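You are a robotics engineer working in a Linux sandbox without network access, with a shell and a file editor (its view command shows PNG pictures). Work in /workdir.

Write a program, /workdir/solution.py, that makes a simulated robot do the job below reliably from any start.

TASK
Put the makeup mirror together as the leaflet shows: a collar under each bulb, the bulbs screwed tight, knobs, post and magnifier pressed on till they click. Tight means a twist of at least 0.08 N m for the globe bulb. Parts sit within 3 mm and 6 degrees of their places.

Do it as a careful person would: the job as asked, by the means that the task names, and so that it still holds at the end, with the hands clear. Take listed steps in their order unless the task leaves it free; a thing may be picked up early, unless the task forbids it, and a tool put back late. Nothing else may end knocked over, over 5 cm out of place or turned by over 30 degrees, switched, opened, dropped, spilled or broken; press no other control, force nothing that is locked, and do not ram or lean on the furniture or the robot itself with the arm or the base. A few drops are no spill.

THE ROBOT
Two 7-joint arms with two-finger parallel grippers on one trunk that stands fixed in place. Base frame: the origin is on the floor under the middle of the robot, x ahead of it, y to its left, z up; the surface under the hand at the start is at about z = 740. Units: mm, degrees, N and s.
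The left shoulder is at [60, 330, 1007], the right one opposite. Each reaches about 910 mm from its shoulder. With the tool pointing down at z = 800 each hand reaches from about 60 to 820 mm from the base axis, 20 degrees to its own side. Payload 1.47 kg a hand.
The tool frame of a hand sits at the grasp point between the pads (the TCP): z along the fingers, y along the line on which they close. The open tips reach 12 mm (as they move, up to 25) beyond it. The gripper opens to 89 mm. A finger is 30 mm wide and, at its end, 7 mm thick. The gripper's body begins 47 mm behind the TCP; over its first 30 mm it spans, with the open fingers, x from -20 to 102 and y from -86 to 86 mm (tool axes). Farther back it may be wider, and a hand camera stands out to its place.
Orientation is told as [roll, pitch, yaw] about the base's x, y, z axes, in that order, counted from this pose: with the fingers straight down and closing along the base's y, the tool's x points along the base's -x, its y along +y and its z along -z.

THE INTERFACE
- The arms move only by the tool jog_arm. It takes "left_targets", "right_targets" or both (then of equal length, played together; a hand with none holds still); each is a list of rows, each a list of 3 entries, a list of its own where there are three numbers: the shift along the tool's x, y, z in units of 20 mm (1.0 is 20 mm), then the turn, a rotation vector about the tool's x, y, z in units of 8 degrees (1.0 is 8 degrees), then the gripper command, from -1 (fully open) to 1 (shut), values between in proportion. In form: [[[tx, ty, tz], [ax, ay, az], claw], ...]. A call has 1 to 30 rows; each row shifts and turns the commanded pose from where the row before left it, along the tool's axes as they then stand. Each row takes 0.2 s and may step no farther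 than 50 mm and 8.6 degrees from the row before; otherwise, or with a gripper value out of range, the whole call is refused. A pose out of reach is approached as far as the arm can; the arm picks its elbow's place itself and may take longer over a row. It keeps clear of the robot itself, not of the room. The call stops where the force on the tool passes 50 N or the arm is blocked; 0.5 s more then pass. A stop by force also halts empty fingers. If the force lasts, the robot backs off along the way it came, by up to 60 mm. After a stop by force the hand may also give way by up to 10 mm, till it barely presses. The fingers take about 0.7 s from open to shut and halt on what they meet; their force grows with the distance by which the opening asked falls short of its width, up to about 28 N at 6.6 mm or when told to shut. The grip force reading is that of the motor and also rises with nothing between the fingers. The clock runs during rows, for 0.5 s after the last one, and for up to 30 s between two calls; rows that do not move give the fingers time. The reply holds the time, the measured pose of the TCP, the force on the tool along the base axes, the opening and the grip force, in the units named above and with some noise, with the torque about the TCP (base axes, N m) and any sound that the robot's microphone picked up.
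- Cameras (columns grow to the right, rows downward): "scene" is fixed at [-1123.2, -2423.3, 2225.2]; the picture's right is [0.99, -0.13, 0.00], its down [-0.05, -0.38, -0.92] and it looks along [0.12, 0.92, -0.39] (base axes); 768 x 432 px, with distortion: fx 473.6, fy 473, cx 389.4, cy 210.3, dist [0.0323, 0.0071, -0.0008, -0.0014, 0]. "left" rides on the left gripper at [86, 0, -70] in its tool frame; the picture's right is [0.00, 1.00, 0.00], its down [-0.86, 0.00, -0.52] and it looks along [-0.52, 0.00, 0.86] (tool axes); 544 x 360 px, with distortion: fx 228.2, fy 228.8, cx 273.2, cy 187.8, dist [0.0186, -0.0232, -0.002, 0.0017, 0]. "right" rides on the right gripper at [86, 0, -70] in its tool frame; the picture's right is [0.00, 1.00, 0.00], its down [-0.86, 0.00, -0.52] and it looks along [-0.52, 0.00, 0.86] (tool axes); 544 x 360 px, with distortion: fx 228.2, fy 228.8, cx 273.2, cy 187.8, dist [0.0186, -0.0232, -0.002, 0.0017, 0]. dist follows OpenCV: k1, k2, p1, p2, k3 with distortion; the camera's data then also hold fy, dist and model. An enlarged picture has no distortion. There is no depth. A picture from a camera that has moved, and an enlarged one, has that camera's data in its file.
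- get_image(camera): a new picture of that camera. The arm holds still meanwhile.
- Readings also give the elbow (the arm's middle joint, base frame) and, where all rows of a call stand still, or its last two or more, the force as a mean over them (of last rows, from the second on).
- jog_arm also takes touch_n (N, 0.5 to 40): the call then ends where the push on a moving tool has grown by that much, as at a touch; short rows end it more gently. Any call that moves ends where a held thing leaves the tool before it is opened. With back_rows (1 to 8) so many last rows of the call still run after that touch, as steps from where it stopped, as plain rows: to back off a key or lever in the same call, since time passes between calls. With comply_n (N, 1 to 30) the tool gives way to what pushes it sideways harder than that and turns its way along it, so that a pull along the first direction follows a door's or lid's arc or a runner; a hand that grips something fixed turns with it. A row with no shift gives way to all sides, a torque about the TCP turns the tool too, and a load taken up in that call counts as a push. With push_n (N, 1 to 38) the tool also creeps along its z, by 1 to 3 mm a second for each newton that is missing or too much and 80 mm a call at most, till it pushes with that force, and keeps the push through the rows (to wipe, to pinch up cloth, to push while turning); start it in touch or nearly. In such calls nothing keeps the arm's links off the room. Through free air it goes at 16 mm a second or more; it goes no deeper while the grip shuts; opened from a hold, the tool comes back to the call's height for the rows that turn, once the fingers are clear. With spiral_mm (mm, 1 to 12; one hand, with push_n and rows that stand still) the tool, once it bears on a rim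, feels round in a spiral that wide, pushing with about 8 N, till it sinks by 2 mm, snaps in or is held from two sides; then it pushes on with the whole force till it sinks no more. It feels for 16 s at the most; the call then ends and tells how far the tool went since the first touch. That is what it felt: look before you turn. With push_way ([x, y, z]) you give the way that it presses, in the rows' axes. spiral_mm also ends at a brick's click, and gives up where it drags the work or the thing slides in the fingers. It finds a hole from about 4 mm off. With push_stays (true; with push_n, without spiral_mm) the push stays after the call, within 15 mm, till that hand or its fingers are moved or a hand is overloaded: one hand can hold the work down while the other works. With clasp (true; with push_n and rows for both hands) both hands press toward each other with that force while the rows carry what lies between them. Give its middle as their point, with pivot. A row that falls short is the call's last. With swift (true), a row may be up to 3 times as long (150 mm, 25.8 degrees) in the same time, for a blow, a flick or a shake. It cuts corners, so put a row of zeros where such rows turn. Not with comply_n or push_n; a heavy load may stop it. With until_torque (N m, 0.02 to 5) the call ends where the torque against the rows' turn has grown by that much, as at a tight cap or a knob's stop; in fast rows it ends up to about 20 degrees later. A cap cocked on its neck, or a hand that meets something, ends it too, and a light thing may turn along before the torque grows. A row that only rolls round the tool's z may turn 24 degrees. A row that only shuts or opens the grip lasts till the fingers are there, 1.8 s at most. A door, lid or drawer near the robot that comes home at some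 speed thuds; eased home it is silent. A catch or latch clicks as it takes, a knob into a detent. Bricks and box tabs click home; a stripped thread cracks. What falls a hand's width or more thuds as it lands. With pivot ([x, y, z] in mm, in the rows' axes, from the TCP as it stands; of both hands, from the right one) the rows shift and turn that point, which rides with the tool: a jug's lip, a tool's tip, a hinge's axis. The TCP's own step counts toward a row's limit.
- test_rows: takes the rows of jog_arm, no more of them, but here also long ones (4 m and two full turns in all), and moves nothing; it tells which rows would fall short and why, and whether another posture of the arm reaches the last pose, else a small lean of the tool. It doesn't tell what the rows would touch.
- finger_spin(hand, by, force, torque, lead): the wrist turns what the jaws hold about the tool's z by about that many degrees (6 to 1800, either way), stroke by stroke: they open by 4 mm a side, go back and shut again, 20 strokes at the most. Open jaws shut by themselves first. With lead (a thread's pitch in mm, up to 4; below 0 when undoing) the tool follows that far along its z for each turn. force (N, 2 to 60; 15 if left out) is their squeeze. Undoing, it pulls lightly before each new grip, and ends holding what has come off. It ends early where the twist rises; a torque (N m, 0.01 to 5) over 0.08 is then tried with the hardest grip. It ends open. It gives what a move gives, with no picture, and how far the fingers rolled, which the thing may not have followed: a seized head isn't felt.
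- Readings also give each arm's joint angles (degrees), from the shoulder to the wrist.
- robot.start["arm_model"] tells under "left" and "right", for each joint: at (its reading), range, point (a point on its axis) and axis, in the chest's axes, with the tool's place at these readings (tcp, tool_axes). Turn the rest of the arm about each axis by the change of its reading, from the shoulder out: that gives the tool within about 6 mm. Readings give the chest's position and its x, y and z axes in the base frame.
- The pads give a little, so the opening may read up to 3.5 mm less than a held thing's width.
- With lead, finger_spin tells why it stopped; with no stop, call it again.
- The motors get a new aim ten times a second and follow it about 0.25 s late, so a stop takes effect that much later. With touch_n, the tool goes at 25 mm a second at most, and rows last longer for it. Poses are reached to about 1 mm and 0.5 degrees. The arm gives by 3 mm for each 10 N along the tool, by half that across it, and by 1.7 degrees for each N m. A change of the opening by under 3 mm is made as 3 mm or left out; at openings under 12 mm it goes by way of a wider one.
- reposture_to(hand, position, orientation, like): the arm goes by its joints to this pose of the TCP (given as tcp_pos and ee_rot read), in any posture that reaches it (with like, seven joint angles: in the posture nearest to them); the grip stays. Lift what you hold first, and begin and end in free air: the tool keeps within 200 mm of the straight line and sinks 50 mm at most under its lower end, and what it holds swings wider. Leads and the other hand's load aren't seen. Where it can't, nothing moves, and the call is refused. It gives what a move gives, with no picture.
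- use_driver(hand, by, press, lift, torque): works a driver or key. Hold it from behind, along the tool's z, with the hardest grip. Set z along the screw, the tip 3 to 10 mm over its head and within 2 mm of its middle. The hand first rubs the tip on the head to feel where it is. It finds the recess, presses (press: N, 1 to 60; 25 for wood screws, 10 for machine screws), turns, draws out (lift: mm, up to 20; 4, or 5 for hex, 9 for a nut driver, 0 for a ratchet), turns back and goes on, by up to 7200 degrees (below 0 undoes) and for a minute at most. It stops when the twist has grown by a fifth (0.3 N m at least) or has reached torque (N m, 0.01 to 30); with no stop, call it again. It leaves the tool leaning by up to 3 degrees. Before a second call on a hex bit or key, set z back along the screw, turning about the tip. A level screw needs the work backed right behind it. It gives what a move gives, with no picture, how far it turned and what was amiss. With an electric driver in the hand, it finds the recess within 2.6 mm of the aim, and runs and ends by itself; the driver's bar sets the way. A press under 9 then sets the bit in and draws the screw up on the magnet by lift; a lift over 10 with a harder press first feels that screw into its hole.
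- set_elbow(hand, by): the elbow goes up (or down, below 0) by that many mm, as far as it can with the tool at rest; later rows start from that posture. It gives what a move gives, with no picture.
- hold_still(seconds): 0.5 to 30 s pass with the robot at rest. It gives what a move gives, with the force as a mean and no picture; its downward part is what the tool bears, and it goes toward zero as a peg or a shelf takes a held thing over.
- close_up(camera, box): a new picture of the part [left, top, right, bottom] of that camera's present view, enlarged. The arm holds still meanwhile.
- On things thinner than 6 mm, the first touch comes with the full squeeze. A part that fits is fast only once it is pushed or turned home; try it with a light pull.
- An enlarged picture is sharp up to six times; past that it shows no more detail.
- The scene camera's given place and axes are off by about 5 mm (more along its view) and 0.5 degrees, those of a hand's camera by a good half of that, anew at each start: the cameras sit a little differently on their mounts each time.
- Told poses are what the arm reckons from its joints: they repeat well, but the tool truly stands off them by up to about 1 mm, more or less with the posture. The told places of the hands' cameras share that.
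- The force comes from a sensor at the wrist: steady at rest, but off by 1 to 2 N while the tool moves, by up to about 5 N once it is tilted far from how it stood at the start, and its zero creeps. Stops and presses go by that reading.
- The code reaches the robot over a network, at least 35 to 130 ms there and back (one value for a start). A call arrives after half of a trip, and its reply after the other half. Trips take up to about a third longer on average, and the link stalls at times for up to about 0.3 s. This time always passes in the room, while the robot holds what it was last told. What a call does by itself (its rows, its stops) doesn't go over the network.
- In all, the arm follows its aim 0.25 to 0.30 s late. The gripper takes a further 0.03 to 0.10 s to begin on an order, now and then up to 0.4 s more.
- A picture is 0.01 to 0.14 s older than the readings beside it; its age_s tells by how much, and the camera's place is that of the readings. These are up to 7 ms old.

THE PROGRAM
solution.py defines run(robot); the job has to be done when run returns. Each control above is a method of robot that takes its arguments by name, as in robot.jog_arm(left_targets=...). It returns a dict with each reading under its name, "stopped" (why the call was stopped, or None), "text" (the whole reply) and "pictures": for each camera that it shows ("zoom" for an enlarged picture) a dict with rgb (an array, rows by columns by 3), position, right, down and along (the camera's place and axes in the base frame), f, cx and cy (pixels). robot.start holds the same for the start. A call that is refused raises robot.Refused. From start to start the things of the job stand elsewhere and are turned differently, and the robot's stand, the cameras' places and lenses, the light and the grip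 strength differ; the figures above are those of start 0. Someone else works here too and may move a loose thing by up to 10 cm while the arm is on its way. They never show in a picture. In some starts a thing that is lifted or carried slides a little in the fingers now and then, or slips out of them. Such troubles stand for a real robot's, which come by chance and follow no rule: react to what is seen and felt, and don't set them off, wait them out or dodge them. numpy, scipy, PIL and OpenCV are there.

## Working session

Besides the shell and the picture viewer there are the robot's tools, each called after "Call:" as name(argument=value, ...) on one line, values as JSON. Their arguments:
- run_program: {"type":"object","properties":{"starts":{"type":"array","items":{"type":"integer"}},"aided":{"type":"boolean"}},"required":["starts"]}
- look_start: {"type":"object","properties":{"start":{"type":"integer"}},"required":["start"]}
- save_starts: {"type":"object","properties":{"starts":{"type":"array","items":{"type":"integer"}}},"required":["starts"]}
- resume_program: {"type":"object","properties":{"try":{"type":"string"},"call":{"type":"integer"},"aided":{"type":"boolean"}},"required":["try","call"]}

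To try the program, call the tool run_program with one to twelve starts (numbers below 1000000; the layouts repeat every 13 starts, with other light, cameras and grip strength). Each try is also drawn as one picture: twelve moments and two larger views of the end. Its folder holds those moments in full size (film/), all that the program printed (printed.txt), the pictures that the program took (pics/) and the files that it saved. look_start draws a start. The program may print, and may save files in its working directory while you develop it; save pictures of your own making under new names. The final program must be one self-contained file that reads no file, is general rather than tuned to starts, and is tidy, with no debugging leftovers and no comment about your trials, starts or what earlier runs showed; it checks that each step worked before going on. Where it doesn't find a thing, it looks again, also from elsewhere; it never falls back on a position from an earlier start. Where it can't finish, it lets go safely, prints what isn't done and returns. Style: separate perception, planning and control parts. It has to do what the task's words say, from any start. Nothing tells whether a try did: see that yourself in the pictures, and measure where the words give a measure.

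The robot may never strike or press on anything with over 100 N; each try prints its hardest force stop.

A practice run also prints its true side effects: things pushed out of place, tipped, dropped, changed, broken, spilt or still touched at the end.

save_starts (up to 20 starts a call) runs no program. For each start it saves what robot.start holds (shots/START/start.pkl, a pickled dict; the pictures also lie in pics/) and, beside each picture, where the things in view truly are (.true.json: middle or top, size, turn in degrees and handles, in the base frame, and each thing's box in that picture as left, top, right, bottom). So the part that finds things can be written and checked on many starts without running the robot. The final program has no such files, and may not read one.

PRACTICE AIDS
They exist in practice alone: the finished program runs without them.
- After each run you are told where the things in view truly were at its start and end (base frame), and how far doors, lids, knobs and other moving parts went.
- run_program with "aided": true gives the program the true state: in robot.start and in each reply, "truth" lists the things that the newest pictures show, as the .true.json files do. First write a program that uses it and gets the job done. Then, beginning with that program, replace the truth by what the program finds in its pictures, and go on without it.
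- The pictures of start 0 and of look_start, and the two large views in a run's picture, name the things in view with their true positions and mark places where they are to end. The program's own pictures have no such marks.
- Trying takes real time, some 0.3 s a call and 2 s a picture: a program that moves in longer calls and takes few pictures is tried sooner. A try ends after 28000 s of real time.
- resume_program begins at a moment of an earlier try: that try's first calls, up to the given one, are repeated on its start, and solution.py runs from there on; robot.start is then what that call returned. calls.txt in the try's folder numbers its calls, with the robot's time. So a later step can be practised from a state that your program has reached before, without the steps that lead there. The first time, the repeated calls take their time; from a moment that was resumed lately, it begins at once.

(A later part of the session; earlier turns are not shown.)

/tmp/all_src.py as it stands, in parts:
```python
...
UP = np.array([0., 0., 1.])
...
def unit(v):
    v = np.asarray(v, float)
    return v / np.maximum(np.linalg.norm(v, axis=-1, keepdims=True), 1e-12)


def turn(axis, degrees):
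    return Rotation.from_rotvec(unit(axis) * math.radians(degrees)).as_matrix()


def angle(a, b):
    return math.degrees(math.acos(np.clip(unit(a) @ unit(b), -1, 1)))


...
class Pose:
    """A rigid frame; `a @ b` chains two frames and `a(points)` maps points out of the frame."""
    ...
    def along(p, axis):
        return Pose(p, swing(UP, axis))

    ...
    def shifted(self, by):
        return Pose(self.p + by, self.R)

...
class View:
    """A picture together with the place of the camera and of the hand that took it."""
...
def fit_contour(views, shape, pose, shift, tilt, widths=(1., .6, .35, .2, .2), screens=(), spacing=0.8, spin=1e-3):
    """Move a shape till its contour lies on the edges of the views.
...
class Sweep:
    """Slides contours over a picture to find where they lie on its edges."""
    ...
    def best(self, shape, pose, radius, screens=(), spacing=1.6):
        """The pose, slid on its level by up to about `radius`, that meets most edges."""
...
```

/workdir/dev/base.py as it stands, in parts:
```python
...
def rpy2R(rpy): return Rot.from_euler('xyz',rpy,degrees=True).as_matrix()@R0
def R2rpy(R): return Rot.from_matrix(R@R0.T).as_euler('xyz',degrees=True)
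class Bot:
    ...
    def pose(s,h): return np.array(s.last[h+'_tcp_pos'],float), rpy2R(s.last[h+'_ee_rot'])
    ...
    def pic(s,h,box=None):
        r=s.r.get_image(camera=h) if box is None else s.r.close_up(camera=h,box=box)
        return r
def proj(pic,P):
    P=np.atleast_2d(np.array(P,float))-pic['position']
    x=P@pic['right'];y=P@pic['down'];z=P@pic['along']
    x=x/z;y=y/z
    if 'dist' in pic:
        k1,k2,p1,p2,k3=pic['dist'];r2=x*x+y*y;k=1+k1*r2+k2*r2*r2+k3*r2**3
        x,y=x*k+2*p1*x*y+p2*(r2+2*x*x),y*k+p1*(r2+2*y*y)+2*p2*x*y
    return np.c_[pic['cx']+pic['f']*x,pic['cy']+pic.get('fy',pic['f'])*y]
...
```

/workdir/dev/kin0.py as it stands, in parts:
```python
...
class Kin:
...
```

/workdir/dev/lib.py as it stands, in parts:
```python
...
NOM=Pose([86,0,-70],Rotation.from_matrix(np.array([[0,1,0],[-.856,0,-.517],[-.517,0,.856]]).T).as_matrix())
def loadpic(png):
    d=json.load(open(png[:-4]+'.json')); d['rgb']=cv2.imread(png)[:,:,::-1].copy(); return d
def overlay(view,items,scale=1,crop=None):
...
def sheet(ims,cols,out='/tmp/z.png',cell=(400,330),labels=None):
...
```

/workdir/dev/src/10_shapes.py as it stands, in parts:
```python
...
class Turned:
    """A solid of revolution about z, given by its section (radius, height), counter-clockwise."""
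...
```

View /tmp/z.png

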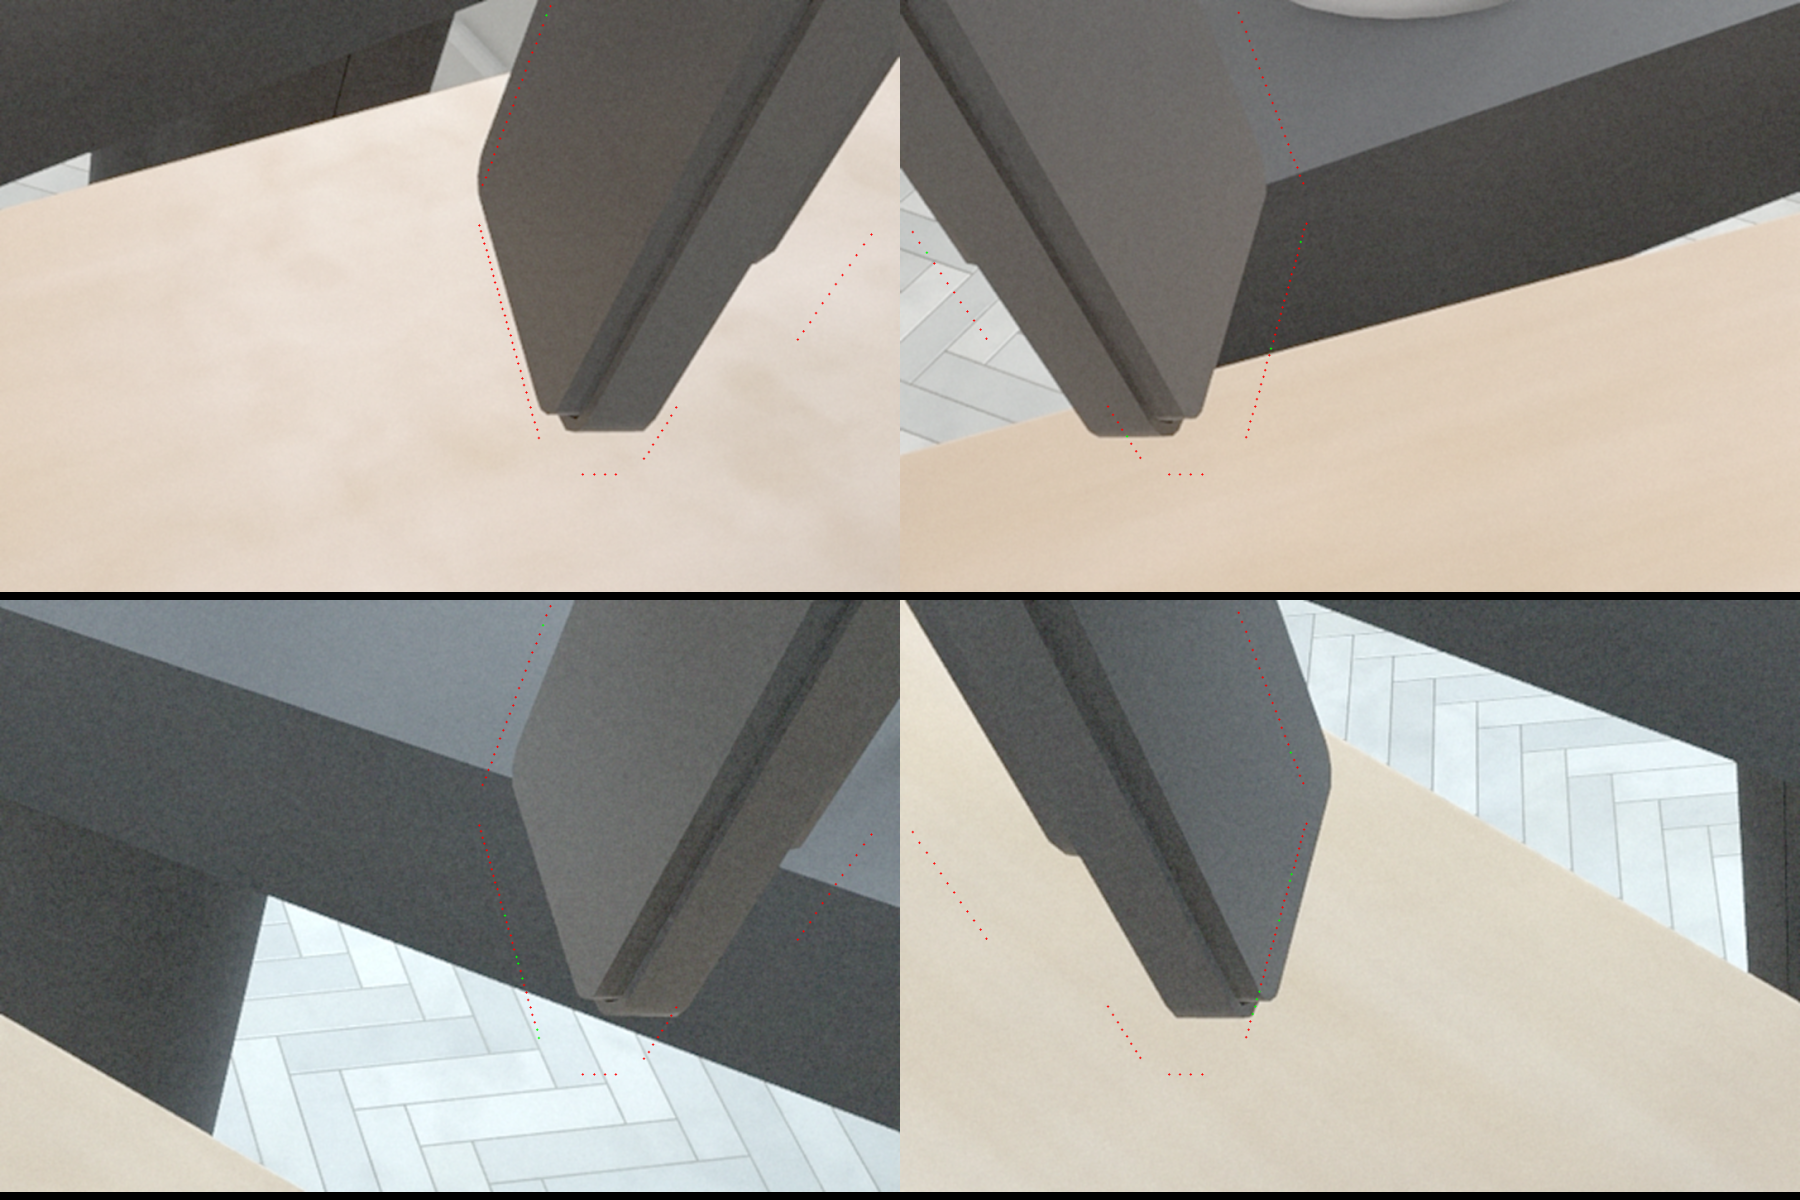

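```bash
cd /workdir; cat >> dev/src/10_shapes.py <<'E'
class Wires:
    """Straight edges, each given by its two ends."""

    def __init__(self, segments):
        self.segments = np.array(segments, float)

    def contour(self, eye, spacing):
        points, tangents = [], []
        for a, b in self.segments:
            count = max(2, int(min(np.linalg.norm(b - a), 40) / spacing))
            points.append(a + (b - a) * ((np.arange(count) + 0.5) / count)[:, None])
            tangents.append(np.tile(unit(b - a), (count, 1)))
        return np.vstack(points), np.vstack(tangents)


class Group:
    """Shapes that stand at fixed offsets from one another."""

    def __init__(self, members):
        self.members = [(shape, np.array(offset, float)) for shape, offset in members]

    def contour(self, eye, spacing):
        found = [(shape.contour(eye - offset, spacing), offset) for shape, offset in self.members]
        return np.vstack([c[0] + offset for c, offset in found]), np.vstack([c[1] for c, _ in found])


def ring(radius, height=0., sides=36):
    a = np.linspace(0, 2 * np.pi, sides + 1)
    corners = np.c_[radius * np.cos(a), radius * np.sin(a), np.full(sides + 1, height)]
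    return Wires(np.stack([corners[:-1], corners[1:]], 1))


E
cat >> dev/lib.py <<'E'
def V(png,op=89): return View(loadpic(png),NOM,NOM,op)
def tune(d,ev,steps=(1,.5,.2,.2,.1),keys=None):
    s,fs=ev(d,None)
    for st in steps:
        for key in keys or d:
            for sg in (1,-1):
                while True:
                    e=dict(d); e[key]=round(d[key]+sg*st,2)
                    try: s2,f2=ev(e,fs)
                    except Exception: break
                    if s2<=s: break
                    d,s,fs=e,s2,f2
    return d,s,fs
E
cat > /tmp/m1.py <<'E'
exec(open('/workdir/dev/lib.py').read())
P4='runs/004_start0/pics/%03d_zoom.png'; P9='runs/009_start3/pics/%03d_zoom.png'; P8='runs/008_start3/pics/%03d_zoom.png'
ims=[];lab=[]
def go(d,mk,data,tilt=2,scr=()):
    poses=[]
    for v,p in data:
        sw=Sweep(v,p.p); sh=mk(d)
        poses.append(max((fit_contour([v],sh,sw.best(sh,p.shifted([0,0,dz]),8).pose,4,tilt,widths=(2,1.5,1,.6,.35,.2)) for dz in (-4,-2,0,2,4)),key=lambda f:f.score))
    def ev(d,fs):
        sh=mk(d); fs=[fit_contour([v],sh,f.pose,4,tilt,widths=(.5,.3,.2)) for (v,_),f in zip(data,fs or poses)]; return np.mean([f.score for f in fs]),fs
    d,s,fs=tune(d,ev); print(d,round(s,3))
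    for (v,_),f in zip(data,fs): ims.append(overlay(v,[(mk(d),f.pose)],2,25)); lab.append(f'{f.score:.2f} {np.round(f.pose.p,1)} t{angle(f.pose.axis,UP):.1f}')
go(dict(rb=16,a=9.8,H=20,c=1,rg=24.1),lambda d:Turned([(0,0),(d['rb'],0),(d['rb'],d['a']),(27-d['c'],d['a']),(27,d['a']+d['c']),(27,d['H']-d['c']),(27-d['c'],d['H']),(d['rg'],d['H']),(0,d['H'])],smooth=(3,4,5,6)),
   [(V(P4%28),Pose([497,-325,749])),(V(P4%32),Pose([497,-325,749]))])
def ax(yaw,t): return turn(UP,yaw)@turn([0,1,0],t)@UP
def bulb(d):
    sec=[(0,0),(d['r0'],0),(d['rb'],d['h0']),(d['rb'],d['h1']),(d['r2'],d['h1']+d['dh']),(d['r3'],d['h3']),(d['r4'],d['h4']),(d['r5'],d['h5']),(20,d['h6']),(20,d['h7']),(d['r8'],d['h8']),(d['r9'],d['h9']),(d['r10'],d['H']-d['e']),(0,d['H'])]
    return Turned(sec,smooth=range(20))
v=V(P4%61); v2=V(P4%66); v3=V(P4%71)
for i,vv in enumerate((v,v2,v3)): cv2.imwrite(f'/tmp/b{i}.png',cv2.resize(vv.rgb[::-1,::-1,::-1],None,fx=2,fy=2))
d=dict(r0=4,rb=5.8,h0=1.5,h1=9,r2=6.5,dh=.5,r3=10,h3=15,r4=12,h4=21,r5=17.5,h5=28,h6=36,h7=44,r8=18,h8=51,r9=13,h9=57,r10=6,e=.7,H=61)
data=[]
for vv,c,t in ((v,[511,225,757],70),(v2,[511,225,757],70),(v3,[596,314,769],90)):
    sw=Sweep(vv,np.array(c,float)); sh=bulb(d)
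    f=max((sw.best(sh,Pose.along(np.array(c)-30.5*ax(y,t),ax(y,t)),10) for y in range(0,360,10)),key=lambda f:f.score); data.append((vv,f.pose)); print(f.pose.axis)
go(d,bulb,data,6)
sheet(ims,3,labels=lab,cell=(600,480))
E
time python3 /tmp/m1.py
```

```text
{'rb': 17.8, 'a': 9.8, 'H': 20, 'c': 1, 'rg': 24.2} 0.862
[-0.46984631 -0.81379768  0.34202014]
[-9.39692621e-01  1.15079156e-16  3.42020143e-01]
[-6.42787610e-01  7.66044443e-01  1.11022302e-16]
{'r0': 0.2, 'rb': 6.8, 'h0': 3.5, 'h1': 8.5, 'r2': 6.5, 'dh': 0.9, 'r3': 10.2, 'h3': 15.8, 'r4': 12, 'h4': 20.7, 'r5': 17.8, 'h5': 29.2, 'h6': 34.0, 'h7': 45.0, 'r8': 17.6, 'h8': 51.8, 'r9': 13, 'h9': 56.8, 'r10': 6, 'e': 0.7, 'H': 60.5} 0.69
real	0m18.421s
user	0m18.538s
sys	0m0.076s
```

View /tmp/z.png

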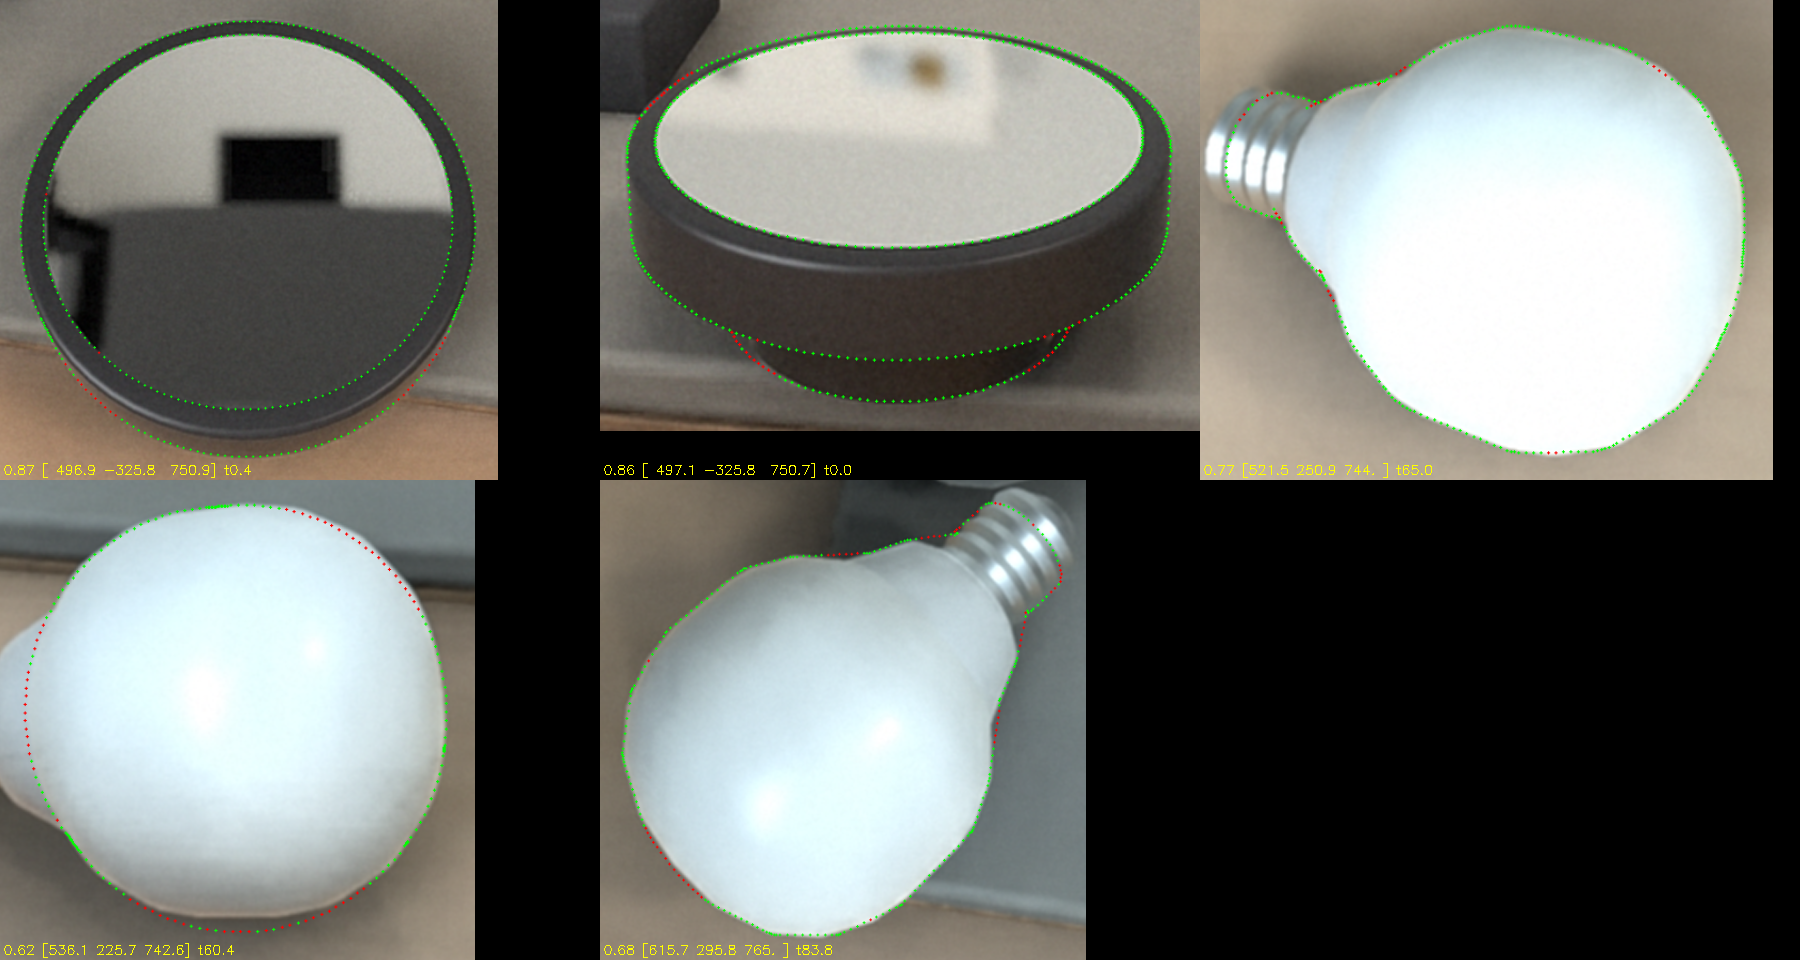

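```bash
cd /workdir; cat > /tmp/a.py <<'E'
def go(b,h,p,rpy):
    R=rpy2R(rpy) if np.ndim(rpy)==1 else rpy
    q,c=Kin(b.r.start,h).best(p,R)
    if q is None: return False
    try: b.last=b.r.reposture_to(hand=h,position=[float(x) for x in p],orientation=R2rpy(R).tolist(),like=q.tolist())
    except b.r.Refused: return False
    b.last=b.r.hold_still(seconds=0.5); return True
def camgoto(b,h,cam,target,yaw):
    d=np.array(target,float)-cam; d/=np.linalg.norm(d)
    R=rpy2R([0,31.1,yaw])
    a=R@np.array([-.517,0,.856]); ax=np.cross(a,d); R=Rot.from_rotvec(ax/max(1e-9,np.linalg.norm(ax))*np.arcsin(np.linalg.norm(ax))).as_matrix()@R
    return go(b,h,np.array(cam)-R@[86,0,-70],R)
def uv(b,h,P):
    p,R=b.pose(h); pic=dict(b.r.start['pictures'][h]); pic['position']=p+R@[86,0,-70]; pic['right']=R@[0,1,0]; pic['down']=R@[-.856,0,-.517]; pic['along']=R@[-.517,0,.856]
    return proj(pic,P)[0],(np.array(P)-pic['position'])@pic['along']
def zoom(b,h,P,half):
    (u,v),d=uv(b,h,P); hh=max(30,half/d*228)
    if not(15<u<530 and 15<v<345 and d>0): return None
    u=np.clip(u,hh*1.5,544-hh*1.5); v=np.clip(v,hh,360-hh)
    return b.r.close_up(camera=h,box=[int(x) for x in (u-hh*1.5,v-hh,u+hh*1.5,v+hh)])['pictures']['zoom']
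def run(robot):
    b=Bot(robot)
    out={'start':{k:v for k,v in robot.start.items()},'views':[],'fingers':{},'calib':{'left':[],'right':[]},'side':[]}
    things=list(robot.start['truth']); done=[]
    M=[t for t in things if t['name']=='makeup mirror'][0]; RM=Rot.from_euler('z',M['yaw'],degrees=True).as_matrix()
    feats=[np.array([*M['centre'][:2],782])+RM@[x,y,0] for x,y in [(sx*120.5,yy) for sx in (1,-1) for yy in (-81.5,0,81.5)]+[(62,-102),(-62,-102),(0,-97)]]
    for h,s in (('right',-1),('left',1)): go(b,h,[300,s*(240 if s>0 else 330),1000],[0,0,180])
    for h,s in (('right',-1),('left',1)):
        views=[((540,-150,1060),(540,-150)),((720,-150,1060),(720,-150)),((720,-450,1060),(720,-450)),((540,-450,1060),(540,-450))] if s<0 else [((540,100,1060),(540,100)),((720,100,1060),(720,100)),((700,200,1080),(720,380)),((540,200,1080),(540,380))]
        for i,(cam,t) in enumerate(views):
            camgoto(b,h,np.array(cam,float),[*t,745],180)
            r=b.pic(h); V=dict(pic=r['pictures'][h],hand=h,zooms=[]); out['views'].append(V)
            for t in r['truth']:
                if not any(np.linalg.norm(np.array(t['centre'])-o['centre'])<8 for o in things): things.append(t)
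            for t in things:
                (u,v),d=uv(b,h,t['centre'])
                if t['name'] in ('makeup mirror','board') or t in done or not(70<u<475 and 30<v<260) or (v>205 and (150<u<215 or 330<u<395)): continue
                done.append(t); V['zooms'].append((t,zoom(b,h,t['centre'],42)))
            if i==(3 if s<0 else 0): out['fingers'][h]=[b.pic(h,box)['pictures']['zoom'] for box in ([130,215,250,295],[297,215,417,295])]
        f=min(feats[:6],key=lambda f:np.hypot(f[0]-60,f[1]-s*330)); near=sorted(feats,key=lambda g:np.linalg.norm(g-f))[:4]
        for rpy in ([0,0,180],[0,0,100],[0,0,260],[0,25,180],[0,-25,180-s*40]):
            if go(b,h,f+[0,0,75],rpy): out['calib'][h].append([z for z in (zoom(b,h,g,16) for g in near[:3]) if z])
        if M['centre'][:2]==[613,-63]:
            if s<0:
                for c,t in (((462+150,-291-60,850),(462,-291,760)),((524+60,-273-110,830),(524,-273,772))):
                    if camgoto(b,h,np.array(c,float)+[0,0,60],t,180): out['side'].append(zoom(b,h,t,30))
            else:
                for t in ((473,303,769),(615,351,760),(690,315,769)):
                    if camgoto(b,h,np.array(t,float)+[0,0,200],t,180): out['side'].append(zoom(b,h,t,34))
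        go(b,h,[300,s*(240 if s>0 else 330),1000],[0,0,180])
    out['truth']=things
    pickle.dump(out,open('data.pkl','wb'))
E
cat dev/base.py dev/kin0.py /tmp/a.py > solution.py; cp /tmp/a.py dev/exp2.py
```

```text
(no output)
```

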